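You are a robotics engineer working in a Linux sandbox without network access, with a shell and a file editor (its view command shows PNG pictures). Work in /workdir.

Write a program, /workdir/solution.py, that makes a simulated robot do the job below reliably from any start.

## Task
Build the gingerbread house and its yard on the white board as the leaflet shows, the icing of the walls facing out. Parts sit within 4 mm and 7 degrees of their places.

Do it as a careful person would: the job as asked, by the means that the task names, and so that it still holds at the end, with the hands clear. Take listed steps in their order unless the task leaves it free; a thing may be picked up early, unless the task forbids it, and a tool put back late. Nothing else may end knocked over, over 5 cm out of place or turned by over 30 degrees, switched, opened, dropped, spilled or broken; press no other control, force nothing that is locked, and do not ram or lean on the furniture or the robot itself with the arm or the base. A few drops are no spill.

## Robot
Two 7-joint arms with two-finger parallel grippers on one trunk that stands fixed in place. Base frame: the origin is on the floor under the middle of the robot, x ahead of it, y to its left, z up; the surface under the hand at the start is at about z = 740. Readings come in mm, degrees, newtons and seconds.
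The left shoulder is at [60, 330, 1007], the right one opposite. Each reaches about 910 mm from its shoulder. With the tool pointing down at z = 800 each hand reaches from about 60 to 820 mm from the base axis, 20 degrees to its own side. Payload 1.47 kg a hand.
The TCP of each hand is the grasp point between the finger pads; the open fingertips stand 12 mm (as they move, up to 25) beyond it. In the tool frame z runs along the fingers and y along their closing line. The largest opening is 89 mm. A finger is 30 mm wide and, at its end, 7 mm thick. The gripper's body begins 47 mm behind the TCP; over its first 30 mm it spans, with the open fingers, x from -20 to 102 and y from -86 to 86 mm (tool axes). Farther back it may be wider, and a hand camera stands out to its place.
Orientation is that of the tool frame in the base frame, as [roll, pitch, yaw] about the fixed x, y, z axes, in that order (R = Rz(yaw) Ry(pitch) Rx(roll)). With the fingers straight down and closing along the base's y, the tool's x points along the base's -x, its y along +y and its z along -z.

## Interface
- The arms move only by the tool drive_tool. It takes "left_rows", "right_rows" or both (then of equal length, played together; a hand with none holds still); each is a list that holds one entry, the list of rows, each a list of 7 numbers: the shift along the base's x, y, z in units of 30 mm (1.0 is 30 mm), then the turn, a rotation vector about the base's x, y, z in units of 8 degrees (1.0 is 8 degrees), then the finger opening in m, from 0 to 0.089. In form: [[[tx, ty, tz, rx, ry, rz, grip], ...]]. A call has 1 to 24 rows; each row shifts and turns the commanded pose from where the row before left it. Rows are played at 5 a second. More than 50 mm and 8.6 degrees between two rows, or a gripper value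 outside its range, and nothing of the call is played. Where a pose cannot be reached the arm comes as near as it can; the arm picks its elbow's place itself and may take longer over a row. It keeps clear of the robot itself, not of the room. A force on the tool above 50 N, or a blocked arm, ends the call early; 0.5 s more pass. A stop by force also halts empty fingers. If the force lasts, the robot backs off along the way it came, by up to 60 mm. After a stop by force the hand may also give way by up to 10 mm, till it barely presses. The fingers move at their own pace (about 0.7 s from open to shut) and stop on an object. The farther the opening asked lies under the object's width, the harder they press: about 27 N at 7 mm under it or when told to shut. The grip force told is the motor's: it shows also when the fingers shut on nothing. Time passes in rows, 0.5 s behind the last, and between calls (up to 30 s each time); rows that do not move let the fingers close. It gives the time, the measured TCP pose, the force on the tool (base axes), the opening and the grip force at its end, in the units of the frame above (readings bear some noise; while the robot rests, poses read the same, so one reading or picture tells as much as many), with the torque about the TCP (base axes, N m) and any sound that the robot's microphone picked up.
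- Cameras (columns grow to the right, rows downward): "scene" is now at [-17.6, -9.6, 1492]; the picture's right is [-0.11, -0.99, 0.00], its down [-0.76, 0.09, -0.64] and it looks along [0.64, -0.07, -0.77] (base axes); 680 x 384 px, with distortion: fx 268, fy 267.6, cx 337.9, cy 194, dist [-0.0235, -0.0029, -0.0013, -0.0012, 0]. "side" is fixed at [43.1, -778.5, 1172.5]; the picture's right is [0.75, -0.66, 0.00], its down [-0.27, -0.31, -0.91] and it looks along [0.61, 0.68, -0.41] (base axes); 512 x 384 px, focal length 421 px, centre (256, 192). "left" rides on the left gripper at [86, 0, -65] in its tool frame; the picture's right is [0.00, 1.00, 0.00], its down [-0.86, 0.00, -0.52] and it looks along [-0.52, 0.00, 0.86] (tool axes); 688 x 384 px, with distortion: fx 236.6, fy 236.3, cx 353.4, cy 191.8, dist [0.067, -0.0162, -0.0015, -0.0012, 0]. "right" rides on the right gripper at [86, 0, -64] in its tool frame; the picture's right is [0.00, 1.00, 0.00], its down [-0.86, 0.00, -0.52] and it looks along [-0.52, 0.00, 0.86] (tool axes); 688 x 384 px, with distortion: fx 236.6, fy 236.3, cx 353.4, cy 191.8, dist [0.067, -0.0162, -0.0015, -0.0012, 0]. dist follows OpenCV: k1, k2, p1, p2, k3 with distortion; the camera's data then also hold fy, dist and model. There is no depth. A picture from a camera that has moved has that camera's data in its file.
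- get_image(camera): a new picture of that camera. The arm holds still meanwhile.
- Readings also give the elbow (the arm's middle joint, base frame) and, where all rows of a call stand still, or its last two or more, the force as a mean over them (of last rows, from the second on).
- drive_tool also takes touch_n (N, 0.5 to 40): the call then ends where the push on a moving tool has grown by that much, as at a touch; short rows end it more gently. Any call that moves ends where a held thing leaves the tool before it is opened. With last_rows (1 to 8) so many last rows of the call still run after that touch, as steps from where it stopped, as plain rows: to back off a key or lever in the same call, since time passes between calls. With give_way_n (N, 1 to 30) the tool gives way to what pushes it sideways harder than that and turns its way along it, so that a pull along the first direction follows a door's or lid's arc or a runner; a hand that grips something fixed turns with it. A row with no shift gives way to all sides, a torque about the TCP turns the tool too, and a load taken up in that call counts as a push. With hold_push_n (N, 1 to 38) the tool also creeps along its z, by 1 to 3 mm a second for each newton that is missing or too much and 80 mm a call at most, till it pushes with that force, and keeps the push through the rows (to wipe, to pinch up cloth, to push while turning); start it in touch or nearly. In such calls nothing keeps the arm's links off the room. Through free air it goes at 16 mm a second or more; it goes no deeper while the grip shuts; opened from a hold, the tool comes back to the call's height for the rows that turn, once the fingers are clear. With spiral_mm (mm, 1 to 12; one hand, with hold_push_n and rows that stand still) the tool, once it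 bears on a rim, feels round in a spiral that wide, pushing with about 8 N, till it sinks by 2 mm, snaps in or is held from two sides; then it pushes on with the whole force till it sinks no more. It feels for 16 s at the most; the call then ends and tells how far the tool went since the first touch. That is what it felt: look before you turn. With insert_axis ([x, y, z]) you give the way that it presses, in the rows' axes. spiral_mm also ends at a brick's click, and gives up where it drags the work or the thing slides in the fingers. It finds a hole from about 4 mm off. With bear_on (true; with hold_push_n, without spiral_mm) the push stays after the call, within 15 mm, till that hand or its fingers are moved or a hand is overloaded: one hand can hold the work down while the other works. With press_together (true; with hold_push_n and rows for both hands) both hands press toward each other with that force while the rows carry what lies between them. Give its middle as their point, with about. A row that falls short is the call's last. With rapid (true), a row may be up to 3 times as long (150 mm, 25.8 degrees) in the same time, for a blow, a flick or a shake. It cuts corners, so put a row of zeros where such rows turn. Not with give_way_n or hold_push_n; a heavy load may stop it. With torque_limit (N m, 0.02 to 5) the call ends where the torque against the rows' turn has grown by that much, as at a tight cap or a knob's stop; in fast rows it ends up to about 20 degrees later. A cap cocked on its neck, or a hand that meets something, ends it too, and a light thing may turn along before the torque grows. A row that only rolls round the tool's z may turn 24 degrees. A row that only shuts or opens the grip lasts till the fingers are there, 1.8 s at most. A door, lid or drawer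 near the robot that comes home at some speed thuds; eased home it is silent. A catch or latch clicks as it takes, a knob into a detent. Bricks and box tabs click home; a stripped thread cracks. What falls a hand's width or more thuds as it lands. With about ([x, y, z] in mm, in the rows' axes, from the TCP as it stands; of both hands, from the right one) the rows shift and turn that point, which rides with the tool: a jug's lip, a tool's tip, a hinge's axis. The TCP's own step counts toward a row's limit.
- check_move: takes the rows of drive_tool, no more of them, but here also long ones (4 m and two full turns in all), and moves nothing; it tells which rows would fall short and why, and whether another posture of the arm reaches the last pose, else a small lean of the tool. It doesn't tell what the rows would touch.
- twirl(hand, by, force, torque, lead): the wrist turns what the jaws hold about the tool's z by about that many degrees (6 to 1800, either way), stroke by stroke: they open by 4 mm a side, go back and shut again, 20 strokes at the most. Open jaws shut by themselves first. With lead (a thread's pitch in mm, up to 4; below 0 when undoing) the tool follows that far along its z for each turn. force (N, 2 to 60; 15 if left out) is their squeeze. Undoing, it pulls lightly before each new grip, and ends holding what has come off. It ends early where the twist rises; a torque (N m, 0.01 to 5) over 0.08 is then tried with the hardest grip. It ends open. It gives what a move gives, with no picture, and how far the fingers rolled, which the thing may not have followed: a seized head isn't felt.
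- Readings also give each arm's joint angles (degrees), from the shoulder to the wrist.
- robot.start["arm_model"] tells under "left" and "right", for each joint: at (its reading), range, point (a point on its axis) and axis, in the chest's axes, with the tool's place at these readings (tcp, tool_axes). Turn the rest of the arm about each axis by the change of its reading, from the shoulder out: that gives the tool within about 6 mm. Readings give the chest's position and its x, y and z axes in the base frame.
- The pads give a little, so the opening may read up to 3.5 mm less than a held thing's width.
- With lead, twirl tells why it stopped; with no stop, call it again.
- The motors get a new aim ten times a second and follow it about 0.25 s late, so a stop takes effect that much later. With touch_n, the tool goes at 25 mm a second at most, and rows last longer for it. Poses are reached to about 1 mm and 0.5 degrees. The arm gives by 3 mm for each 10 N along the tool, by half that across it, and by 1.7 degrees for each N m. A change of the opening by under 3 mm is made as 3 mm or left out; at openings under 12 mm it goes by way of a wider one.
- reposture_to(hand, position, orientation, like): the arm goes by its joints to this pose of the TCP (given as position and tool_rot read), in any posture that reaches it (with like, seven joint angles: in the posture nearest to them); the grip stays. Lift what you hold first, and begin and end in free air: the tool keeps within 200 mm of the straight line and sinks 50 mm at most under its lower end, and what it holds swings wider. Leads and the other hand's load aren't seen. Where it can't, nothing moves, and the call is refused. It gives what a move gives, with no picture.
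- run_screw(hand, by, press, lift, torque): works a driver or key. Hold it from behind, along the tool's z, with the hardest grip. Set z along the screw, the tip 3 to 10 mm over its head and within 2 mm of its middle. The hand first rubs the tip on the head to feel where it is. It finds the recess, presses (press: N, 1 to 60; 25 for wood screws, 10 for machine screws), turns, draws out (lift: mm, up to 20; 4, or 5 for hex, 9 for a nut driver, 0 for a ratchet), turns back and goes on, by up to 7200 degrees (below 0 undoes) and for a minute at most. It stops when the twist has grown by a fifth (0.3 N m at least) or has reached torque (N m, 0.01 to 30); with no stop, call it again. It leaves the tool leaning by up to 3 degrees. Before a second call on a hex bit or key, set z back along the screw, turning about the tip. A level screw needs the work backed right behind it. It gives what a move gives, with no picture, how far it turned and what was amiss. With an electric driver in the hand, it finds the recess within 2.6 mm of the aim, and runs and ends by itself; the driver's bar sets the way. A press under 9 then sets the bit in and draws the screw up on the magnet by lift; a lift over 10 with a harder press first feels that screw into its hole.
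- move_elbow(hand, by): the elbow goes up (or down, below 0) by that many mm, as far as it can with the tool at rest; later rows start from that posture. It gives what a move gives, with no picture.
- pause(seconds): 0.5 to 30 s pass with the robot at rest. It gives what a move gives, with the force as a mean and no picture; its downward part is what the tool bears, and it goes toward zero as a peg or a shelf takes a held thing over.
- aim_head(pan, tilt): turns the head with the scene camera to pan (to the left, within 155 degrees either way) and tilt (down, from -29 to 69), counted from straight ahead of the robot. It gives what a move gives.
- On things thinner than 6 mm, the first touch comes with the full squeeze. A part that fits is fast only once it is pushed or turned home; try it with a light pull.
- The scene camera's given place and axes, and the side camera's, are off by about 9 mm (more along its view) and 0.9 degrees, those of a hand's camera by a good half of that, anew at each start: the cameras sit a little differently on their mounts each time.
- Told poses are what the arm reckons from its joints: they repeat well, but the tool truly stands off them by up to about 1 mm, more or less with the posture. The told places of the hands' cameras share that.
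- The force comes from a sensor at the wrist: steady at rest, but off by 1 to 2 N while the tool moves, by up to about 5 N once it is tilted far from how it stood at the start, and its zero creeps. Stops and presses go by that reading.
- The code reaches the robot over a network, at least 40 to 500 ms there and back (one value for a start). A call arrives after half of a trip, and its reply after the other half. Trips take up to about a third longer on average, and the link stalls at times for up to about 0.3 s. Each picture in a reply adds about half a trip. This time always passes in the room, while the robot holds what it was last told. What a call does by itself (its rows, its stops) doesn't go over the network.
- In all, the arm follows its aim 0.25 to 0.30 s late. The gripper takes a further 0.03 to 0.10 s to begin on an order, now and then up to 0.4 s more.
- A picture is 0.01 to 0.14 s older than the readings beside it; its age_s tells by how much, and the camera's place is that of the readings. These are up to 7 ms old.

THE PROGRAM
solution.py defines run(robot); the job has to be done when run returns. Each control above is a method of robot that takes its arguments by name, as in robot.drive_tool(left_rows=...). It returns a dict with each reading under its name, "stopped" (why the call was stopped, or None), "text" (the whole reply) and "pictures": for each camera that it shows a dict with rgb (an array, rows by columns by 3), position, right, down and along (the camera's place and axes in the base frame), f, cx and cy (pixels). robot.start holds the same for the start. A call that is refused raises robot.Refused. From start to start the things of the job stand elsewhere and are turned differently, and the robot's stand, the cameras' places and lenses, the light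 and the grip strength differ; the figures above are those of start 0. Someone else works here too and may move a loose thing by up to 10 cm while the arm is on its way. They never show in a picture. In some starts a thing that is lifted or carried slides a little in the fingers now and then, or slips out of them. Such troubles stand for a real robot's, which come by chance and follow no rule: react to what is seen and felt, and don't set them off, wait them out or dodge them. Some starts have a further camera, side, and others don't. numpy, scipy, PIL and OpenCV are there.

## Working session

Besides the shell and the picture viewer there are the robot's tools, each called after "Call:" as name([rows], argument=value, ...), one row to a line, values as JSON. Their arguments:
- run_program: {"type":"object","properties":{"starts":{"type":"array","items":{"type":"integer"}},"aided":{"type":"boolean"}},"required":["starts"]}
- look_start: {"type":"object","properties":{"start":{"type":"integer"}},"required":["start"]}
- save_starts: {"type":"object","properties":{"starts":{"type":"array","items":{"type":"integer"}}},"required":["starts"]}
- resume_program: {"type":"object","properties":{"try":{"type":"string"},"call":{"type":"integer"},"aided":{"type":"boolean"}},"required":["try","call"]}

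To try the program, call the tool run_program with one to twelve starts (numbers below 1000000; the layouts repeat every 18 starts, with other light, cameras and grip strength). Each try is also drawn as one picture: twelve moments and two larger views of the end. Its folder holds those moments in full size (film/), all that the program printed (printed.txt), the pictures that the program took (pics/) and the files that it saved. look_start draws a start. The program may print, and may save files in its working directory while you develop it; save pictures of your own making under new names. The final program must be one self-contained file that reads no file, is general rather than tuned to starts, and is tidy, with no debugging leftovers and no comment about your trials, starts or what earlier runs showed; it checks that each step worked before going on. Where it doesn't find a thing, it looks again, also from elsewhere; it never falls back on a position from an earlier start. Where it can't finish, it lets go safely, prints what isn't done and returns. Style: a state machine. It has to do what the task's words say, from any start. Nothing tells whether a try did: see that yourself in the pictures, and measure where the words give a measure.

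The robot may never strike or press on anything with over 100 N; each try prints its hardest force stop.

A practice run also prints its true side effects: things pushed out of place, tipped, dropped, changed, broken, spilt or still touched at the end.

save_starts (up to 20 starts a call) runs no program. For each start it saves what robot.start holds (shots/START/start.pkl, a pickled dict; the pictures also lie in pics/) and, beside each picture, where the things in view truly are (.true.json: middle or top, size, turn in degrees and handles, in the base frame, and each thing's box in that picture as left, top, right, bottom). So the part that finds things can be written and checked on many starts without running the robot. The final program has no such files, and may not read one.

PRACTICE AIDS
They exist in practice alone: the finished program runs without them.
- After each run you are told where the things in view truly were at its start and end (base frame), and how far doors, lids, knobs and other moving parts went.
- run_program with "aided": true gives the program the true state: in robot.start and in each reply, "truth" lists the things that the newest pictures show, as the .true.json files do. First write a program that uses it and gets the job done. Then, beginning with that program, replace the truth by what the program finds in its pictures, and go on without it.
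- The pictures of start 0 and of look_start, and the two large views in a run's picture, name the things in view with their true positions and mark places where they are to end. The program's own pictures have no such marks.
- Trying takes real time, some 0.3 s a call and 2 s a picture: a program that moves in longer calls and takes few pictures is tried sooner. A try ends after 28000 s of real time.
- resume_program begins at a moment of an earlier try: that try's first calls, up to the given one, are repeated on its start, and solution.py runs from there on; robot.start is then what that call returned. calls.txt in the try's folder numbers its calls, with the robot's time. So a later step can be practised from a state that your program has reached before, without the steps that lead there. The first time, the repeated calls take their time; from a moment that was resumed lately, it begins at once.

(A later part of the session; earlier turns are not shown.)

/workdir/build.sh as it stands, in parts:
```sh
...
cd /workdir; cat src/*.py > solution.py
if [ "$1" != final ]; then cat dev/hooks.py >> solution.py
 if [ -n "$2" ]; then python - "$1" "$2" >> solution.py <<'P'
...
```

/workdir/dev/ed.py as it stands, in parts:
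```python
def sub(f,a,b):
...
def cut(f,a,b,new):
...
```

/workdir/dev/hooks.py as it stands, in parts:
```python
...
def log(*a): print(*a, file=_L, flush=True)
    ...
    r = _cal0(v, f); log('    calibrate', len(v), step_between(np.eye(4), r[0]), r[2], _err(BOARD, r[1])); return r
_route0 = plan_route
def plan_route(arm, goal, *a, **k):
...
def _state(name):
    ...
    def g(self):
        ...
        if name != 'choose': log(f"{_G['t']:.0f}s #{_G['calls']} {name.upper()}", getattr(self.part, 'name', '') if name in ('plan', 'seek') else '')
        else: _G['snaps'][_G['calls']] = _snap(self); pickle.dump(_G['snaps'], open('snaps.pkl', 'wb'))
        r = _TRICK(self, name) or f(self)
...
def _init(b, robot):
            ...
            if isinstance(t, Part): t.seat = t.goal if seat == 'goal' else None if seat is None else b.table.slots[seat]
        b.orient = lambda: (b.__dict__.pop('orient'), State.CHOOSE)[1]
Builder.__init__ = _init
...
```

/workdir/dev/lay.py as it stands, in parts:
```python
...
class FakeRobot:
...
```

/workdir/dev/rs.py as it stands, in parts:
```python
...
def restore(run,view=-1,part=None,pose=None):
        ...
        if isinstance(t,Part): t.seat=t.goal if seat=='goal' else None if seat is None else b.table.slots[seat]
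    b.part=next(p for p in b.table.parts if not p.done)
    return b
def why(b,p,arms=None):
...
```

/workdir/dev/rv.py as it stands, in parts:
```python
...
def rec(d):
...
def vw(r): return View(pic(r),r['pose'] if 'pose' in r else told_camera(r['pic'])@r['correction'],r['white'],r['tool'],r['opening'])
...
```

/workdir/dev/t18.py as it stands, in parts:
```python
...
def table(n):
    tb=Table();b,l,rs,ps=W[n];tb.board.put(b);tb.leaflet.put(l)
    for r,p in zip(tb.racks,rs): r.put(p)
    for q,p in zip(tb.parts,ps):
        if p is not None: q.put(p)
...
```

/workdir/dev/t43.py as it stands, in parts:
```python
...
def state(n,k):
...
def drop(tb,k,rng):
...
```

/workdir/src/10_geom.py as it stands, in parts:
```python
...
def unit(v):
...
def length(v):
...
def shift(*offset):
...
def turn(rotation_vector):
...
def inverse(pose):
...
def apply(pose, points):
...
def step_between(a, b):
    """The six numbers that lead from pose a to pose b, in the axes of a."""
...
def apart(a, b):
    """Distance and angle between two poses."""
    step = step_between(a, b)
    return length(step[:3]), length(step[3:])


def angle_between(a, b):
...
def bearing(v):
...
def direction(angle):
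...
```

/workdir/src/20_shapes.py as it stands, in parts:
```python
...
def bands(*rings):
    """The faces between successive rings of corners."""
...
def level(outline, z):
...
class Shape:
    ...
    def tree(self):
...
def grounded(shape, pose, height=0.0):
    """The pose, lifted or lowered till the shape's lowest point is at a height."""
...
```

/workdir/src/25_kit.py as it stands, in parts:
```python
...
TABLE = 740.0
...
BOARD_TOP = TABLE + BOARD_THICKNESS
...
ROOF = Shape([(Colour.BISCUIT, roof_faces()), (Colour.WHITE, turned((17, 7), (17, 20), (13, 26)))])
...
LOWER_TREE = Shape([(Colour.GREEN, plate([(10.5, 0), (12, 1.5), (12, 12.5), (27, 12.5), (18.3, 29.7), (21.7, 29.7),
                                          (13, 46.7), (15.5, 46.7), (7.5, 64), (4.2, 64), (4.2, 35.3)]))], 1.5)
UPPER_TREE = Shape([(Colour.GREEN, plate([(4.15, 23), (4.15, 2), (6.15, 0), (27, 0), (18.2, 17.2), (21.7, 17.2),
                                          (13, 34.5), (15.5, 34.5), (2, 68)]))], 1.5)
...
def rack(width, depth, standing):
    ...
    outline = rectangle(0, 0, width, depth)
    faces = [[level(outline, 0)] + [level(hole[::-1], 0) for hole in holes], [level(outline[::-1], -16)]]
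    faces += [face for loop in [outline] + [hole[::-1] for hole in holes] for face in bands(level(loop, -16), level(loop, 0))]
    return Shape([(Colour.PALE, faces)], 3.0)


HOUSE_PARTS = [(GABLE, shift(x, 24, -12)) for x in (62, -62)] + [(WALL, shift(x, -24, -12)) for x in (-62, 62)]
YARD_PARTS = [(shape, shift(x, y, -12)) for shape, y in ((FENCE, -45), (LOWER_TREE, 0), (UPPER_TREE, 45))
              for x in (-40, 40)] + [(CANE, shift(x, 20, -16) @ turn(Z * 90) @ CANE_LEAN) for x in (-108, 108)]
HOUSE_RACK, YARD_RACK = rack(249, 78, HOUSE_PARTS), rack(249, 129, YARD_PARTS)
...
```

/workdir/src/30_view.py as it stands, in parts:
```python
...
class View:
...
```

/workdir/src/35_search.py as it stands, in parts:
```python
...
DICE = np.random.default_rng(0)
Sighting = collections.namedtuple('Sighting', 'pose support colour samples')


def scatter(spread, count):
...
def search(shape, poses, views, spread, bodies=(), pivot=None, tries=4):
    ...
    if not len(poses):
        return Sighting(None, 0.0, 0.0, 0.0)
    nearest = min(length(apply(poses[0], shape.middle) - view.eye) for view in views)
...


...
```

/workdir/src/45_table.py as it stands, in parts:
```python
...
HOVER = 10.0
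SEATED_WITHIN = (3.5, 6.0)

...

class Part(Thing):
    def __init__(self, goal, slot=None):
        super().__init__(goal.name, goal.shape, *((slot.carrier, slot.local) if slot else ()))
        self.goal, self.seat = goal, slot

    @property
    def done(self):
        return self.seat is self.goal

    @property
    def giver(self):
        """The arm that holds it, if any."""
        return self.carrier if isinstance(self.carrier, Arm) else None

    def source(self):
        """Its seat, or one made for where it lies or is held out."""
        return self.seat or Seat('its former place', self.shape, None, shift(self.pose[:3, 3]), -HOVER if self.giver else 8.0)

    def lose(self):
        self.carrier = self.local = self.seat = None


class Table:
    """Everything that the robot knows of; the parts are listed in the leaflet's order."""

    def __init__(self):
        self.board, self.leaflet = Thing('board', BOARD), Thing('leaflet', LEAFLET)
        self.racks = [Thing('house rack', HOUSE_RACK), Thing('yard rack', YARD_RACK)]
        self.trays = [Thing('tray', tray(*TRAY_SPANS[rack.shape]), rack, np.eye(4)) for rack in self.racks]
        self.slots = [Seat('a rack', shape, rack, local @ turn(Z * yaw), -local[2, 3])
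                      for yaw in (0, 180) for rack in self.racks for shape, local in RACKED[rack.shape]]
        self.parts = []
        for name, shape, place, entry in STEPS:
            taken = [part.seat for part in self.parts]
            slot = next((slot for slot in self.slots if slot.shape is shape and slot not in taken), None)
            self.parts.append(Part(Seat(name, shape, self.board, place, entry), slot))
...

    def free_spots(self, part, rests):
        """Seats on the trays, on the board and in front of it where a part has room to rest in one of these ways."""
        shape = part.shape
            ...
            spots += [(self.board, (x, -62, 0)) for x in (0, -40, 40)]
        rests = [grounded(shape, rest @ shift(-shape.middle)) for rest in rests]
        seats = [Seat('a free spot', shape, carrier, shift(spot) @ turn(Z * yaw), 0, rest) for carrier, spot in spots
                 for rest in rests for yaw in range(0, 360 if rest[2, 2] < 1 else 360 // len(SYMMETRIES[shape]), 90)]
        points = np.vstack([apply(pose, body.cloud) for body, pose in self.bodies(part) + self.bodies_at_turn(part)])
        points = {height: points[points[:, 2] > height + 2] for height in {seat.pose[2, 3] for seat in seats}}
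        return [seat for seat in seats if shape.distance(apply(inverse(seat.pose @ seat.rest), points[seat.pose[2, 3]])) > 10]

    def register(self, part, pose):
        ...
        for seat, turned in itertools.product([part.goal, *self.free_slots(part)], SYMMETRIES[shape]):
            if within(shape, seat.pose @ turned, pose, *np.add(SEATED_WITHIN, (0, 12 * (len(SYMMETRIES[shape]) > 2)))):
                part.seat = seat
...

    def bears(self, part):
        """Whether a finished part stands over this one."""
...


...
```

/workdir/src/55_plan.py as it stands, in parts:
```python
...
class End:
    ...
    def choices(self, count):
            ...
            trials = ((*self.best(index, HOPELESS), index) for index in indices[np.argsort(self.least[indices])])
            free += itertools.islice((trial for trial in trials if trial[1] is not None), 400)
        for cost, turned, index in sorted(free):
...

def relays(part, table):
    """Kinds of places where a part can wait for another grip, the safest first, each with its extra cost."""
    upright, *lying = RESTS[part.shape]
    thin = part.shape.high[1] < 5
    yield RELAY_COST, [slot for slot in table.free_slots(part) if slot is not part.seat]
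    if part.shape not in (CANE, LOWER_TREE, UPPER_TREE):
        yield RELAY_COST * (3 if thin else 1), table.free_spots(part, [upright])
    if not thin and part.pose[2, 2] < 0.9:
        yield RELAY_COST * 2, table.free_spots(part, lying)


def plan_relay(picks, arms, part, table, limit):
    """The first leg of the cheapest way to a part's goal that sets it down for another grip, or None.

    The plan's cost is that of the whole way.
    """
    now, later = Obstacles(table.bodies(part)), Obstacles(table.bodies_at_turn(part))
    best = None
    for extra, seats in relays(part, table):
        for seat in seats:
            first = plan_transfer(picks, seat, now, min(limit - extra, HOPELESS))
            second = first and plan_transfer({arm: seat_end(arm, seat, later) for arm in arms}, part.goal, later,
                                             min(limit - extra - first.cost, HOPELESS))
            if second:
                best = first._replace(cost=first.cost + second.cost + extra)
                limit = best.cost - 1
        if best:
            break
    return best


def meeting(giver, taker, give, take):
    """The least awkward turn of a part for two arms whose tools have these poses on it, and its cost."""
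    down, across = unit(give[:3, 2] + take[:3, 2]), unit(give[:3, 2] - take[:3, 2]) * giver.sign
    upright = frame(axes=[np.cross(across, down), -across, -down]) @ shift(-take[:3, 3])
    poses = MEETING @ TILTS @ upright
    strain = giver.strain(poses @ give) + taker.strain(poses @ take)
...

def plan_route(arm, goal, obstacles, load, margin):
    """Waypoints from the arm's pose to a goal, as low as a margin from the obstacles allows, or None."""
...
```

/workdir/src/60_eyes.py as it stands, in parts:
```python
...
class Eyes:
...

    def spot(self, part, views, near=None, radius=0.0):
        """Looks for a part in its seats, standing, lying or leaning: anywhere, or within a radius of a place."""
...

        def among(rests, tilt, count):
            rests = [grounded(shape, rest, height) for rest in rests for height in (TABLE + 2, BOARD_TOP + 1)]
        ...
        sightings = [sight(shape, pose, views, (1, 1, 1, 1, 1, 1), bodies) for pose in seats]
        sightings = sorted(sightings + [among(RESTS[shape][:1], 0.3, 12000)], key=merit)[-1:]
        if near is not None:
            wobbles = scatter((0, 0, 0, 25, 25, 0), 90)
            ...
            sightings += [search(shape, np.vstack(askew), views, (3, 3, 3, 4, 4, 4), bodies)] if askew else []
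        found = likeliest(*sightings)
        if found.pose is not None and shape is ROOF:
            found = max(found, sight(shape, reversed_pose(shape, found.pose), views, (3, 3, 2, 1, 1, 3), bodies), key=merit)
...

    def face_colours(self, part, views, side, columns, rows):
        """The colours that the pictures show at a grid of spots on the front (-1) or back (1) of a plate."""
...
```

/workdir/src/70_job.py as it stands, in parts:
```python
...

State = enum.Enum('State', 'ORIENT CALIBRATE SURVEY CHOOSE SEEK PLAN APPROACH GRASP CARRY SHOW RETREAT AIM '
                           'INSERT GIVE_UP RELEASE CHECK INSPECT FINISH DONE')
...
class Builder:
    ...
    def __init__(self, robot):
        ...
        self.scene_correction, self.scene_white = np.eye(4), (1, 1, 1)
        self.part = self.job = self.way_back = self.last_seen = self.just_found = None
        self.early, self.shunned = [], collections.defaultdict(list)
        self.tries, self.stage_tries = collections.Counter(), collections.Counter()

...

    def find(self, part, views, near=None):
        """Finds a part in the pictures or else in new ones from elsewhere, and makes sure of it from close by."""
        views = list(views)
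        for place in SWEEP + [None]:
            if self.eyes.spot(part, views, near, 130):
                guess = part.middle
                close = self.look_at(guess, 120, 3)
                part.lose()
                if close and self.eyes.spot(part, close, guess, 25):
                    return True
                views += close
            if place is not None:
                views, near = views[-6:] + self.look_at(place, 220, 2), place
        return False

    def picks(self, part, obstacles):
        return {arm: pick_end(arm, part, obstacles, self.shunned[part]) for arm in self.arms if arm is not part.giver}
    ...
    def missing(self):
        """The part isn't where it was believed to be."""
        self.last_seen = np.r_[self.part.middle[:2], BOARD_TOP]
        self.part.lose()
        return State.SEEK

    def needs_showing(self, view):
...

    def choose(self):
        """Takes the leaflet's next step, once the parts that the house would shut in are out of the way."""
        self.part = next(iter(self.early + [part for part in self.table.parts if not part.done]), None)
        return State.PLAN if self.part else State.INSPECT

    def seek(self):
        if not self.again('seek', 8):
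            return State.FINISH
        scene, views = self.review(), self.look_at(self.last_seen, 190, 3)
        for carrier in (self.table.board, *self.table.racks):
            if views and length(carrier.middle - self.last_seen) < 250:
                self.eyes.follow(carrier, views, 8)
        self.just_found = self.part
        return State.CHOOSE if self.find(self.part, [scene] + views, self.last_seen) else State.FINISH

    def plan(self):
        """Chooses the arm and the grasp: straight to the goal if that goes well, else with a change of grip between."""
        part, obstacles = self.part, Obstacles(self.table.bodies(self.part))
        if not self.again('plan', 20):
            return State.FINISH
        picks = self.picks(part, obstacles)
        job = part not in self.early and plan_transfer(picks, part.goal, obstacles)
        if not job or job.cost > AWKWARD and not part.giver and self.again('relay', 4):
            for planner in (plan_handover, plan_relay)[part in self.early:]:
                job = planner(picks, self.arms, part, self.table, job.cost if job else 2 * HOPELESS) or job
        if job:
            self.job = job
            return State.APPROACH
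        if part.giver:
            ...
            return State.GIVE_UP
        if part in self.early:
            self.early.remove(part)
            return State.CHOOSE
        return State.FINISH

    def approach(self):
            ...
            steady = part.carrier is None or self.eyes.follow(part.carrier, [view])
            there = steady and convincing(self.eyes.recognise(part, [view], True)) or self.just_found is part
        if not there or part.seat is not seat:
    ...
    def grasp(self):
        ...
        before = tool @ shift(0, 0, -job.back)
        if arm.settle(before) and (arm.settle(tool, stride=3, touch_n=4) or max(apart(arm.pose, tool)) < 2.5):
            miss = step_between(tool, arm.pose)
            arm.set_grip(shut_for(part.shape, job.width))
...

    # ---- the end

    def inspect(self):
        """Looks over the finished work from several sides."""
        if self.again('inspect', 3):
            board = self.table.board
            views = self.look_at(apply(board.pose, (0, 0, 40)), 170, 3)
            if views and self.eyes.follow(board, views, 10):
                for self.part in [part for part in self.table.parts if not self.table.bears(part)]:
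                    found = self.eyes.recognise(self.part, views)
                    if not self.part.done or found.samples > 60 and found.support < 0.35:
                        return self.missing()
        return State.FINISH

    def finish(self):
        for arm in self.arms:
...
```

```bash
cd /workdir/dev; python - <<'E'
from rs import *
R=rec('020_start79');b=restore('020_start79',699)
for ids in ((215,216,217),(240,241,242),(243,244,245),(248,249,250),(246,)):
    V=[vw(R[i]) for i in ids];r=b.table.racks[1]
    f=fit(YARD_RACK,r.pose,V,(3,3,3,.1,.1,1),reaches=(6,4,2.5,2));print(ids,f.pose[:3,3],round(f.support,2),[t['centre'] for t in R[ids[0]]['truth'] if 'cane' in t['name']])
    c=sight(CANE,b.table.parts[14].pose if 0 else [p for n,p in R[246]['fits'] if n=='cane'][0],V,(3,3,3,4,4,4));print('   cane',apply(c.pose,CANE.middle),c.pose[2,:3],round(c.support,2),round(c.colour,2))
print([t for t in R[246]['truth'] if 'cane' in t['name']])
E
```

```text
(215, 216, 217) [ 612.39 -335.2   758.97] 0.76 [[528.0, 30.0, 782.0], [629.0, -304.0, 763.0]]
   cane [ 626.79 -304.41  764.79] [ 0.16 -0.99 -0.03] 0.7 0.58
(240, 241, 242) [ 614.22 -333.99  759.35] 0.78 [[528.0, 30.0, 782.0], [629.0, -304.0, 763.0]]
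   cane [ 627.43 -303.47  763.73] [-0.01 -1.   -0.01] 0.77 0.68
(243, 244, 245) [ 613.38 -334.98  759.17] 0.78 [[528.0, 30.0, 782.0], [629.0, -304.0, 763.0]]
   cane [ 627.06 -304.29  763.54] [-0.08 -1.   -0.  ] 0.76 0.77
(248, 249, 250) [ 613.38 -334.72  759.66] 0.84 [[528.0, 30.0, 782.0], [630.0, -306.0, 763.0]]
   cane [ 628.13 -305.83  763.38] [-0.11 -0.99 -0.01] 0.78 0.69
(246,) [ 614.14 -334.17  759.54] 0.77 [[528.0, 30.0, 782.0], [629.0, -304.0, 763.0]]
   cane [ 628.23 -304.12  765.52] [ 0.08 -1.    0.01] 0.76 0.8
[{'name': 'candy cane', 'centre': [528.0, 30.0, 782.0], 'size': [30.0, 8.0, 72.0], 'yaw': 91.0, 'tilt': 4, 'foot_top_z': [745.0, 820.0]}, {'name': 'candy cane', 'centre': [629.0, -304.0, 763.0], 'size': [30.0, 8.0, 72.0], 'yaw': -132.0, 'tilt': 90, 'foot_top_z': [759.0, 767.0]}]
```

```bash
cd /workdir/dev; python - <<'E'
from rs import *
for run in ('020_start73','020_start87','020_start74'):
  R=rec(run);b=restore(run,88 if run!='020_start73' else 89)
  ids=[i for i,r in enumerate(R) if r['state']=='survey' and r['tool'] is not None]
  for r,I in zip(b.table.racks,(ids[:3],ids[3:6])):
    V=[vw(R[i]) for i in I]
    f=fit(r.shape,r.pose,V,(3,3,3,.1,.1,1),b.table.bodies(r,*b.table.trays),reaches=(6,4,2.5,2));print(run,r.name,f.pose[:3,3]-r.pose[:3,3],round(f.support,2))
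print({t['name']:t['foot_top_z'] for t in R[0]['truth']})
E
grep -n "RACK_TOP" ../src/*.py | cut -c1-60
```

```text
020_start73 house rack [-0.41  0.05 -0.65] 0.83
020_start73 yard rack [-0.55  0.22  0.04] 0.76
020_start87 house rack [-0.24 -0.55 -1.87] 0.82
020_start87 yard rack [-0.02  0.26 -1.79] 0.81
020_start74 house rack [-0.48  0.23 -0.26] 0.79
020_start74 yard rack [-0.47  0.46 -0.17] 0.74
{'snow board': [740.0, 758.0], 'window gable': [749.0, 856.0], 'door gable': [749.0, 856.0], 'gingerbread wall': [749.0, 817.0], 'gingerbread roof': [745.0, 771.0], 'tree lower half': [749.0, 813.0], 'tree upper half': [749.0, 816.0], 'biscuit fence': [749.0, 790.0], 'candy cane': [745.0, 818.0], 'biscuit chimney': [740.0, 785.0]}
../src/25_kit.py:104:RACK_TOP = TABLE + 21
../src/45_table.py:9:    floor, rim = TRAY_FLOOR - RACK_TOP,
../src/45_table.py:117:        tops = [(self.board, BOARD_TO
../src/45_table.py:130:        spots = [(tray, (x, tray.shap
../src/45_table.py:173:                top = TRAY_FLOOR - RA
../src/60_eyes.py:44:        return shape, BOARD_TOP if carr
```

```bash
cd /workdir/dev; python - <<'E'
from rs import *
R=rec('020_start79');b=restore('020_start79',699);r=b.table.racks[0]
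for i in range(218,236):
    v=vw(R[i])
    if R[i]['tool'] is None or length(v.eye-r.middle)>450: continue
    f=fit(r.shape,r.pose,[v],(3,3,3,.1,.1,1),reaches=(6,4,2.5,2))
    if f.samples>200: print(i,f.pose[:3,3]-r.pose[:3,3],round(f.support,2),round(f.samples))
E
```

```text
220 [ 0.32  1.38 -3.92] 0.72 514
227 [ 0.72  0.41 -4.13] 0.7 306
230 [ 0.8   1.93 -2.82] 0.61 400
231 [-0.86  0.47 -0.61] 0.74 557
232 [-0.67  1.43  2.41] 0.79 320
```

```bash
cd /workdir; python - <<'E'
import sys;sys.path.insert(0,'dev')
from ed import *
f='src/25_kit.py'
sub(f,"level(outline[::-1], -16)","level(outline[::-1], -14)");sub(f,"bands(level(loop, -16)","bands(level(loop, -14)")
sub(f,"shift(x, 24, -12)","shift(x, 24, -10)");sub(f,"shift(x, -24, -12)","shift(x, -24, -10)");sub(f,"shift(x, y, -12)","shift(x, y, -10)");sub(f,"shift(x, 20, -16)","shift(x, 20, -14)")
sub(f,"RACK_TOP = TABLE + 21","RACK_TOP = TABLE + 19")
f='src/45_table.py'
cut(f,"class Part(Thing):","class Table:",'''class Part(Thing):
    """A part of the kit. While it is lost its pose is None; just_found holds from a search to the next grasp."""

    def __init__(self, goal, slot=None):
        super().__init__(goal.name, goal.shape, *((slot.carrier, slot.local) if slot else ()))
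        self.goal, self.seat = goal, slot
        self.last_seen, self.just_found = None, False

    @property
    def done(self):
        return self.seat is self.goal

    @property
    def giver(self):
        """The arm that holds it, if any."""
        return self.carrier if isinstance(self.carrier, Arm) else None

    @property
    def at_goal(self):
        """Whether it is in its goal, though maybe askew or not fully home."""
        return self.goal.pose is not None and length(self.middle - apply(self.goal.pose, self.shape.middle)) < 15

    def source(self):
        """Its seat, or one made for where it lies or is held out."""
        if self.seat or self.at_goal:
            return self.seat or self.goal
        return Seat('its former place', self.shape, None, shift(self.pose[:3, 3]), -HOVER if self.giver else 8.0)

    def lose(self):
        if self.pose is not None:
            self.last_seen = np.r_[self.middle[:2], BOARD_TOP]
        self.carrier = self.local = self.seat = None


''')
sub(f,"return self.goal.pose is not None and length(","return length(")
sub(f,'''    def bears(self, part):''','''    def admits(self, part, pose):
        """Whether a part would rest on something at a pose, and neither in a flat top nor in another part."""
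        obstacles, points = Obstacles(self.bodies(part)), apply(pose, part.shape.cloud)
        shared = [np.isfinite(shape.tree.query(apply(inverse(there), points), distance_upper_bound=3)[0]).mean()
                  for shape, there in self.bodies(part) if shape in RESTS]
        return (max(shared, default=0) < 0.55 and obstacles.load_gap(part.shape, pose) < 7
                and obstacles.above_ground(points.mean(0)) > -1)

    def bears(self, part):''')
sub(f,'''        rests = [grounded(shape, rest @ shift(-shape.middle)) for rest in rests]
''','''        rests = [grounded(shape, rest @ shift(-shape.middle), height) for rest in rests]
''')
sub(f,"def free_spots(self, part, rests):","def free_spots(self, part, rest, height=0.0):")
sub(f,'''where a part has room to rest in one of these ways."""''','''where a part has room, turned in this way and so high up."""''')
sub(f,'''        rests = [grounded(shape, rest @ shift(-shape.middle), height) for rest in rests]
''','''        rest = grounded(shape, rest @ shift(-shape.middle), height)
''')
sub(f,"                 for rest in rests for yaw in range(0, 360 if","                 for yaw in range(0, 360 if")
sub(f,'''        points = {height: points[points[:, 2] > height + 2] for height in {seat.pose[2, 3] for seat in seats}}''','''        points = {floor: points[points[:, 2] > floor + 2] for floor in {seat.pose[2, 3] for seat in seats}}''')
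f='src/55_plan.py'
cut(f,"def relays","def meeting",'''def relays(part, table):
    """Kinds of places where a part can wait for another grip, the safest first, each with its extra cost.

    At the last kind a fallen gumdrop is let go so far tipped that it topples one side nearer to upright.
    """
    yield RELAY_COST, [slot for slot in table.free_slots(part) if slot is not part.seat]
    tilt = angle_between(Z, part.pose[:3, 2])
    if part.shape in GUMDROPS.values() and tilt > 60:
        yield RELAY_COST, table.free_spots(part, turn(Y * (tilt - 60)), 4)
    elif part.shape not in (CANE, LOWER_TREE, UPPER_TREE):
        yield RELAY_COST * (3 if part.shape in THIN else 1), table.free_spots(part, np.eye(4))


def plan_relay(picks, arms, part, table, limit):
    """The first leg of a cheap way to a part's goal that sets it down for another grip, or None.

    The plan's cost is that of the whole way.
    """
    now, later = Obstacles(table.bodies(part)), Obstacles(table.bodies_at_turn(part))
    best = None
    for extra, seats in relays(part, table):
        for seat in seats:
            first = plan_transfer(picks, seat, now, min(limit - extra, HOPELESS))
            if first and seat.rest[2, 2] < 1:
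                return first
            second = first and plan_transfer({arm: seat_end(arm, seat, later) for arm in arms}, part.goal, later,
                                             min(limit - extra - first.cost, HOPELESS))
            if second:
                best = first._replace(cost=first.cost + second.cost + extra)
                limit = best.cost - 1
        if best:
            break
    return best


''')
sub(f,'''    At the last kind a fallen gumdrop is let go so far tipped that it topples one side nearer to upright.''','''    A fallen gumdrop is too small to be righted in the fingers: it is let go so far tipped that it topples
    one side nearer to upright.''')
f='src/60_eyes.py'
sub(f,'''        sightings = sorted(sightings + [among(RESTS[shape][:1], 0.3, 12000)], key=merit)[-1:]
''','''        sightings = sorted(filter(possible, sightings + [among(RESTS[shape][:1], 0.3, 12000)]), key=merit)[-1:]
''')
sub(f,'''        def among(rests, tilt, count):''','''        def possible(sighting):
            return sighting.pose is not None and self.table.admits(part, sighting.pose)

        def among(rests, tilt, count):''')
cut(f,'''        found = likeliest(*sightings)
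''','''    def face_colours''','''        found = likeliest(UNSEEN, *filter(possible, sightings))
        if not convincing(found) or found.support < least_support:
            return False
        if shape is ROOF:
            found = max(found, sight(shape, reversed_pose(shape, found.pose), views, (3, 3, 2, 1, 1, 3), bodies), key=merit)
        self.table.register(part, found.pose)
        self.read_icing(part, views)
        return True

''')
sub(f,"def spot(self, part, views, near=None, radius=0.0):","def spot(self, part, views, near, radius, least_support=0.0):")
f='src/35_search.py'
sub(f,"        return Sighting(None, 0.0, 0.0, 0.0)","        return UNSEEN")
sub(f,"'pose support colour samples')\n","'pose support colour samples')\nUNSEEN = Sighting(None, 0.0, 0.0, 0.0)\n")
f='src/70_job.py'
sub(f,"self.part = self.job = self.way_back = self.last_seen = self.just_found = None","self.part = self.job = self.way_back = None\n        self.in_doubt = False")
cut(f,"    def find(self","    def picks",'''    def find(self, part, views, near=None):
        """Finds a part in the pictures or else in new ones from elsewhere, and makes sure of it from close by."""
        places = SWEEP if near is None else [near] + sorted(SWEEP, key=lambda place: length(place - near))
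        for place in places + [None]:
            if self.eyes.spot(part, views, near, 130):
                guess = part.middle
                close = self.look_at(guess, 120, 3)
                part.lose()
                if close and self.eyes.spot(part, close, guess, 25, 0.58):
                    return True
                views = views + close
            if place is not None:
                views, near = self.look_at(place, 150, 8) if place is near else views[-4:] + self.look_at(place, 220, 2), place
        return False

''')
sub(f,'''        self.last_seen = np.r_[self.part.middle[:2], BOARD_TOP]
        self.part.lose()
        return State.SEEK
''','''        self.in_doubt |= self.part.done or bool(self.part.giver)
        self.part.lose()
        return State.SEEK
''')
sub(f,'''        """The part isn't where it was believed to be."""''','''        """The part isn't where it was believed to be; if it has fallen, it may have hit others."""''')
cut(f,"    def choose(self","    def plan(self",'''    def choose(self):
        """Takes the leaflet's next step, once nothing is lost or in doubt and no later part is in the way."""
        lost = [part for part in self.table.parts if part.pose is None]
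        waiting = [part for part in self.table.parts if not part.done]
        if lost:
            self.part = lost[0]
            return State.SEEK
        if self.in_doubt and self.again('inspect', 4):
            return State.INSPECT
        for self.part in waiting[1:]:
            if self.table.floor(self.part.middle) == BOARD_TOP and not self.part.at_goal and self.again('clear', 1):
                self.early.append(self.part)
        self.part = next(iter(self.early + waiting), None)
        return State.PLAN if self.part else State.FINISH

    def seek(self):
        """Looks for a lost part, first where it was last seen."""
        part, near = self.part, self.part.last_seen
        if not self.again('seek', 8):
            return State.FINISH
        scene, views = self.review(), self.look_at(near, 190, 3)
        for carrier in (self.table.board, *self.table.racks):
            if views and length(carrier.middle - near) < 250:
                self.eyes.follow(carrier, views, 8)
        part.just_found = self.find(part, [scene] + views, near)
        return State.CHOOSE if part.just_found else State.FINISH

''')
sub(f,"for planner in (plan_handover, plan_relay)[part in self.early:]:","for planner in (plan_handover, plan_relay):")
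sub(f,"        if not job or job.cost > AWKWARD and not part.giver and self.again('relay', 4):\n            for planner in (plan_handover, plan_relay):",
"        if not job or job.cost > AWKWARD and not part.giver and self.again('relay', 4):\n            fallen = part.pose[2, 2] < 0.7\n            for planner in (plan_handover, plan_relay) if fallen or part not in self.early else [plan_relay]:")
sub(f,"or self.just_found is part","or part.just_found")
sub(f,"        self.just_found = None\n","        part.just_found = False\n")
sub(f,'''        if arm.settle(before) and (arm.settle(tool, stride=3, touch_n=4) or max(apart(arm.pose, tool)) < 2.5):
''','''        lying = part.shape in THIN and not giver and abs(part.pose[2, 1]) > 0.8
        if arm.settle(before) and (arm.settle(tool @ shift(0, 0, 1.2 * lying), stride=3, touch_n=4)
                                   or max(apart(arm.pose, tool)) < 2.5):
''')
sub(f,'''            self.job = self.way_back
            self.stage_tries.clear()
''','''            self.job, self.in_doubt = self.way_back, True
            self.stage_tries.clear()
''')
sub(f,'''        if part in self.early:
            self.early.remove(part)
        return State.CHECK
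''','''        self.early = [other for other in self.early if other is not part]
        self.in_doubt |= all(other.done for other in self.table.parts)
        return State.CHECK
''')
cut(f,"    # ---- the end","    def finish",'''    def inspect(self):
        """Looks over the finished work from several sides; a part that isn't right in its place counts as lost."""
        table, self.in_doubt = self.table, False
        views = self.look_at(apply(table.board.pose, (0, 0, 40)), 170, 3)
        if views and self.eyes.follow(table.board, views, 10):
            for part in [part for part in table.parts if part.done and not table.bears(part)]:
                found = self.eyes.recognise(part, views)
                if not part.done or found.samples > 60 and found.support < 0.35:
                    part.lose()
        return State.CHOOSE

''')
f='dev/hooks.py'
sub(f,'''        b.orient = lambda''','''        for r in b.table.racks:
            if r.local[2, 3] > 760:
                r.local = r.local @ shift(0, 0, -2)
                for p in b.table.parts:
                    if p.carrier is r: p.local = shift(0, 0, 2) @ p.local
        b.orient = lambda''')
sub(f,"        else: _G['snaps']","        elif all(p.pose is not None for p in self.table.parts): _G['snaps']")
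sub('dev/t18.py',"r.put(p)\n    for q","r.put(rested(p,RACK_TOP))\n    for q")
sub('dev/rs.py',"    b.part=next","    for r in b.table.racks:\n        if r.local[2,3]>760:\n            r.local=r.local@shift(0,0,-2)\n            for p in b.table.parts:\n                if p.carrier is r: p.local=shift(0,0,2)@p.local\n    b.part=next")
E
cd dev; cat > t46.py <<'E'
from rs import *
# yaw of upper trees: measured against truth
for run in sys.argv[1:]:
    R=rec(run);b=restore(run);tb=b.table
    groups=[[i for i,r in enumerate(R) if r['state']=='inspect'][:3]] if '79' not in run else [[240,241,242],[253,254,255],[270,271,272]]
    for ids in groups:
        V=[vw(R[i]) for i in ids];b.eyes.follow(tb.board,V,10)
        for p in tb.parts[11:13]:
            t=min([t for i in ids for t in R[i]['truth'] if 'upper' in t['name']],key=lambda t:length(p.middle-t['centre']))
            g=p.goal.pose;ty=(t['yaw']-bearing(g[:3,0])+90)%180-90
            f=measure(p.shape,g,V,tb.bodies(p),g,(.4,.4,.1,.5,.3,3),(4,4,5,6,6,6),1.5);f0=measure(p.shape,g,V,tb.bodies(p),g,PLAY[p.shape],(4,4,5,6,6,6),1.5)
            print(run,ids,'true',round(ty,1),'new',step_between(g,f.pose)[3:],round(f.support,2),round(f.samples),'old',step_between(g,f0.pose)[5].round(1),round(f0.support,2))
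E
python t46.py 020_start79 017_start21 017_start32 018_start54 018_start67
```

```text
020_start79 [240, 241, 242] true -0.1 new [-0. -0.  0.] 0.0 0 old 0.0 0.0
020_start79 [240, 241, 242] true -0.1 new [-0.7   0.1  -1.18] 0.73 173 old -0.2 0.72
020_start79 [253, 254, 255] true -0.1 new [ 0.05  0.03 -0.16] 0.72 562 old -0.3 0.71
020_start79 [253, 254, 255] true -0.1 new [-0.87  0.4   0.58] 0.65 409 old -0.0 0.64
020_start79 [270, 271, 272] true -0.3 new [-0.33 -0.14  0.52] 0.67 420 old 0.1 0.67
020_start79 [270, 271, 272] true 7.7 new [-0.13  0.01  6.11] 0.6 334 old 7.1 0.64Traceback (most recent call last):
  File "/workdir/dev/t46.py", line 4, in <module>
    R=rec(run);b=restore(run);tb=b.table
                 ~~~~~~~^^^^^
  File "/workdir/dev/rs.py", line 16, in restore
    b.part=next(p for p in b.table.parts if not p.done)
           ~~~~^^^^^^^^^^^^^^^^^^^^^^^^^^^^^^^^^^^^^^^^
StopIteration
```

```bash
cd /workdir/dev; (timeout 570 python t43.py 10 0 1 2 3 4 6 15 > /tmp/a.txt 2>&1 &  timeout 570 python t43.py 8 7 9 11 13 > /tmp/b.txt 2>&1; wait); cat /tmp/a.txt /tmp/b.txt
```

```text
door gable 10 / 10
   0 L 13 [49 60  4] FAIL 19
   1 L 5 [-26  56   4] FAIL 21
   4 L 12 [-183  149  -14] FAIL 21
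window gable 7 / 10
left wall 10 / 10
left fence 8 / 8
left lower tree half 8 / 8
```

```bash
cd /workdir/dev; sed -i 's/b.part=next(p for p in b.table.parts if not p.done)/b.part=next((p for p in b.table.parts if not p.done),None)/' rs.py; python - <<'E'
from rs import *
R=rec('020_start79')
for i in range(254,272): print(i,R[i]['state'],[t['yaw'] for t in R[i]['truth'] if 'upper' in t['name'] and t['centre'][1]<0],end='; ')
print()
from t43 import state,drop
for i in (0,1,4):
    k=1;rng=np.random.default_rng(100*k+i);n=int(rng.integers(18));tb=state(n,k);p=tb.parts[k];P=drop(tb,k,rng);p.seat=None;p.put(P)
    b=Builder(FakeRobot(n));b.table=tb;print(n,p.middle,'top towards',(inverse(tb.board.pose)@P)[:2,2]);why(b,p)
E
timeout 300 python t46.py 017_start21 018_start54 018_start67
```

```text
254 seek [1.0]; 255 seek [1.0]; 256 approach [1.0]; 257 grasp [1.0]; 258 carry [1.0]; 259 carry [1.0]; 260 aim [1.0]; 261 show [1.0]; 262 show [1.0]; 263 carry [1.0]; 264 carry [1.0]; 265 aim [1.0]; 266 check [1.0]; 267 approach [1.0]; 268 grasp [1.0]; 269 seek [9.0]; 270 seek [9.0]; 271 seek [9.0]; 
13 [668.69  31.76 761.5 ] top towards [-1.    0.08]
left 7.0 n 4020 reach 0 ground 0 free 0 []
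left 14.6 n 1084 reach 234 ground 22 free 8 [(np.float64(17.7), 0), (np.float64(17.9), 0), (np.float64(18.6), 0)]
left 76.4 n 2326 reach 748 ground 114 free 0 []
right 7.0 n 4020 reach 0 ground 0 free 0 []
right 14.6 n 1084 reach 86 ground 8 free 0 []
right 76.4 n 2326 reach 264 ground 74 free 0 []
5 [607.44 -58.18 761.5 ] top towards [-0.06 -1.  ]
left 7.0 n 4020 reach 0 ground 0 free 0 []
left 14.6 n 1084 reach 266 ground 24 free 0 []
left 76.4 n 2326 reach 666 ground 85 free 0 []
right 7.0 n 4020 reach 0 ground 0 free 0 []
right 14.6 n 1084 reach 258 ground 24 free 0 []
right 76.4 n 2326 reach 834 ground 128 free 0 []
12 [723.47 133.77 743.5 ] top towards [ 1.   -0.09]
left 7.0 n 4020 reach 0 ground 0 free 0 []
left 14.6 n 1084 reach 178 ground 10 free 0 []
left 76.4 n 2326 reach 420 ground 66 free 0 []
right 7.0 n 4020 reach 0 ground 0 free 0 []
right 14.6 n 1084 reach 81 ground 6 free 0 []
right 76.4 n 2326 reach 380 ground 42 free 0 []
017_start21 [201, 202, 203] true 0.4 new [ 0.24  0.23 -1.75] 0.72 386 old -0.4 0.71
017_start21 [201, 202, 203] true -0.6 new [-0.48  0.03  0.8 ] 0.71 456 old 0.6 0.7
018_start54 [157, 158, 159] true -0.2 new [ 0.02 -0.01 -1.74] 0.7 387 old -1.3 0.69
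018_start54 [157, 158, 159] true -0.2 new [-0.61  0.09  1.19] 0.69 359 old 0.4 0.67
018_start67 [160, 161, 162] true -0.1 new [ 0.33 -0.02 -1.21] 0.75 341 old -0.7 0.74
018_start67 [160, 161, 162] true -0.1 new [-0.35  0.31  1.34] 0.68 352 old 0.5 0.68
```

```bash
cd /workdir; python - <<'E'
import sys;sys.path.insert(0,'dev')
from ed import *
sub('src/45_table.py',"SEATED_WITHIN = (3.5, 6.0)","SEATED_WITHIN = (3.2, 5.0)")
sub('src/45_table.py',"*np.add(SEATED_WITHIN, (0, 12 * (len(SYMMETRIES[shape]) > 2)))):","*np.add(SEATED_WITHIN, SEATED_SLACK.get(shape, 0))):")
sub('src/45_table.py',"SEATED_WITHIN = (3.2, 5.0)\n","SEATED_WITHIN = (3.2, 5.0)\nSEATED_SLACK = {CANE: (0.3, 1), **{shape: (0.3, 13) for shape in GUMDROPS.values()}}\n")
f='src/55_plan.py'
sub(f,"if trial[1] is not None), 400)","if trial[1] is not None), 12 * count)")
sub(f,'''def plan_route''','''def press_on(arm, part, way, obstacles):
    """The cost and the pose of the shut hand to press on a lying part, free all along a way, or None."""
    spots = apply(part.pose, part.shape.skin[part.shape.skin_normal @ part.pose[2, :3] > 0.8])
    off_centre = np.linalg.norm(spots - apply(part.pose, part.shape.skin.mean(0)), axis=1)
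    trials = []
    for yaw, lean in itertools.product(range(0, 360, 45), [0 * X] + [size * direction(angle) for size in (25, 45) for angle in range(0, 360, 45)]):
        corners = apply(tool_pose((0, 0, 0), yaw, lean), hand_corners(0))
        tip = corners[corners[:, 2] < corners[:, 2].min() + 1].mean(0)
        for index in np.argsort(off_centre)[::len(spots) // 12 + 1][:8]:
            tool = tool_pose(spots[index] - tip, yaw, lean)
            trials.append((max(arm.strain(tool), arm.strain(shift(way) @ tool)) + off_centre[index] / 10, tool))
    return next(((cost, tool) for cost, tool in sorted(trials, key=lambda trial: trial[0]) if cost < HOPELESS
                 and all(obstacles.hand_gap(shift(offset) @ tool, 0) > 4 for offset in (0 * Z, way, way / 2, 30 * Z))), None)


def plan_drag(arms, part, table):
    """The arm, its pose and the way to slide a lying part to where it can be taken, or None."""
    obstacles, options = Obstacles(table.bodies(part)), []

    def room(way):
        return obstacles.load_gap(part.shape, shift(way + 3 * Z) @ part.pose)

    least = min(room(0 * Z), 2.5) - 0.7
    for angle in range(0, 360, 30):
        for way in np.outer((30, 55, 80), direction(angle)):
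            if min(room(way - back * unit(way)) for back in range(0, 30, 5)) < least:
                break
            picks = [cost for arm in arms
                     for cost, *_ in End(arm, part.shape, shift(way) @ part.pose, 20 * Z, obstacles).choices(1)]
            falls = table.floor(part.middle + way) < table.floor(part.middle)
            options.append((min(picks, default=HOPELESS) + 3 * falls + length(part.middle + way - MEETING[:3, 3]) / 60, way))
    for _, way in sorted(options, key=lambda option: option[0])[:6]:
        presses = [(*press, arm) for arm in arms for press in [press_on(arm, part, way, obstacles)] if press]
        if presses:
            _, tool, arm = min(presses, key=lambda press: press[0])
            return arm, tool, way
    return None


def plan_route''')
f='src/70_job.py'
sub(f,"SEEK PLAN APPROACH","SEEK PLAN DRAG APPROACH")
sub(f,'''            self.early.remove(part)
            return State.CHOOSE
        return State.FINISH
''','''            self.early.remove(part)
            return State.CHOOSE
        return State.DRAG if part.seat is None and self.again('drag', 5) else State.FINISH

    def drag(self):
        """Slides a fallen part that the fingers can't get round into the open, under a fingertip."""
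        arm, tool, way = plan_drag(self.arms, self.part, self.table) or (None,) * 3
        if arm:
            arm.grip = 0.0
            if self.travel(arm, shift(25 * Z) @ tool):
                if not arm.move(shift(-5 * Z) @ tool, stride=2, touch_n=2) and arm.stopped:
                    arm.move(shift(way) @ arm.pose, stride=4, hold_push_n=3, touch_n=9)
                arm.move(shift(30 * Z) @ arm.pose, stride=5)
        return self.missing()
''')
sub('dev/hooks.py',"_route0 = plan_route","_pd0 = plan_drag\ndef plan_drag(*a):\n    r = _pd0(*a); log('    drag', r and (r[0].side, r[0].split(r[1]), r[2])); return r\n_route0 = plan_route")
E
cd dev; python - <<'E'
from rs import *
from t43 import state,drop
def go(b,p):
    t=time.time();r=plan_drag(b.arms,p,b.table);print(p.name,p.middle,r and (r[0].side,r[0].split(r[1]),r[2]),round(time.time()-t))
    if r: p.put(shift(r[2])@p.pose);b.part=p;t=time.time();print('   then',b.plan(),round(time.time()-t))
b=restore('020_start87');go(b,b.part)
for k,i in ((1,0),(1,1),(1,4),(13,0),(13,8),(13,9),(13,10)):
    rng=np.random.default_rng(100*k+i);n=int(rng.integers(18));tb=state(n,k);p=tb.parts[k];P=drop(tb,k,rng);p.seat=None;p.put(P)
    b=Builder(FakeRobot(n));b.table=tb;go(b,p)
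b=restore('020_start79');t=time.time();print(b.plan(),b.job.seat.name,b.job.cost,lean(b.part.pose@b.job.pick_turn@b.job.grasp),time.time()-t)
E
```

```text
window gable [869.7  401.28 753.29] ('left', array([858.62, 393.4 , 779.45, 135.  ,  31.82, -31.82,   0.  ]), array([ -0., -80.,   0.])) 1
   then State.APPROACH 10
window gable [668.69  31.76 761.5 ] ('left', array([668.78,  28.55, 789.32, 135.  ,   0.  ,  -0.  ,   0.  ]), array([ 0., 55.,  0.])) 4
   then State.APPROACH 16
window gable [607.44 -58.18 761.5 ] ('right', array([610.52, -59.1 , 789.32, 180.  ,   0.  ,  -0.  ,   0.  ]), array([25.98, 15.  ,  0.  ])) 6
   then State.APPROACH 17
window gable [723.47 133.77 743.5 ] ('left', array([728.18, 142.94, 775.77, 225.  ,  -0.  , -25.  ,   0.  ]), array([40.  , 69.28,  0.  ])) 2
   then State.APPROACH 16
left candy cane [481.   -93.23 761.71] ('left', array([477.17, -88.74, 793.3 ,   0.  ,  -0.  , -25.  ,   0.  ]), array([-69.28,  40.  ,   0.  ])) 18
   then State.APPROACH 25
left candy cane [471.91 -60.75 761.71] ('left', array([483.98, -57.76, 793.3 ,   0.  ,  -0.  , -25.  ,   0.  ]), array([-47.63,  27.5 ,   0.  ])) 18
   then State.APPROACH 22
left candy cane [558.66  40.52 761.71] None 11
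left candy cane [ 650.17 -180.38  743.71] ('right', array([ 652.69, -183.05,  775.48,  225.  ,   -0.  ,  -25.  ,    0.  ]), array([ 25.98, -15.  ,   0.  ])) 1
   then State.APPROACH 18
State.APPROACH a free spot 7.803315536147962 12 9.247300386428833
```

```bash
cd /workdir && ls && cat build.sh && wc -l src/* && ls tries 2>/dev/null | tail -30
```

```text
__pycache__
build.sh
dev
lg
pics
runs
shots
sm
solution.py
src
src_v1
start0
#!/bin/bash
# build.sh [final] | build.sh RUN CALL [trick.py]
cd /workdir; cat src/*.py > solution.py
if [ "$1" != final ]; then cat dev/hooks.py >> solution.py
 if [ -n "$2" ]; then python - "$1" "$2" >> solution.py <<'P'
import pickle,sys,glob
S=pickle.load(open(glob.glob(f'runs/{sys.argv[1]}*/snaps.pkl')[0],'rb'));c=int(sys.argv[2]);s=S[c];s['calls']=c
print(f'_RESUME = pickle.loads({pickle.dumps(s)!r})')
P
 fi
 [ -n "$3" ] && cat $3 >> solution.py
fi
python -m py_compile solution.py && wc -l solution.py
    99 src/10_geom.py
   147 src/20_shapes.py
   129 src/25_kit.py
    73 src/27_hand.py
   151 src/30_view.py
    77 src/33_fit.py
   115 src/35_search.py
   155 src/40_arm.py
   223 src/45_table.py
    80 src/50_grasps.py
   254 src/55_plan.py
   181 src/60_eyes.py
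   487 src/70_job.py
  2171 total
```

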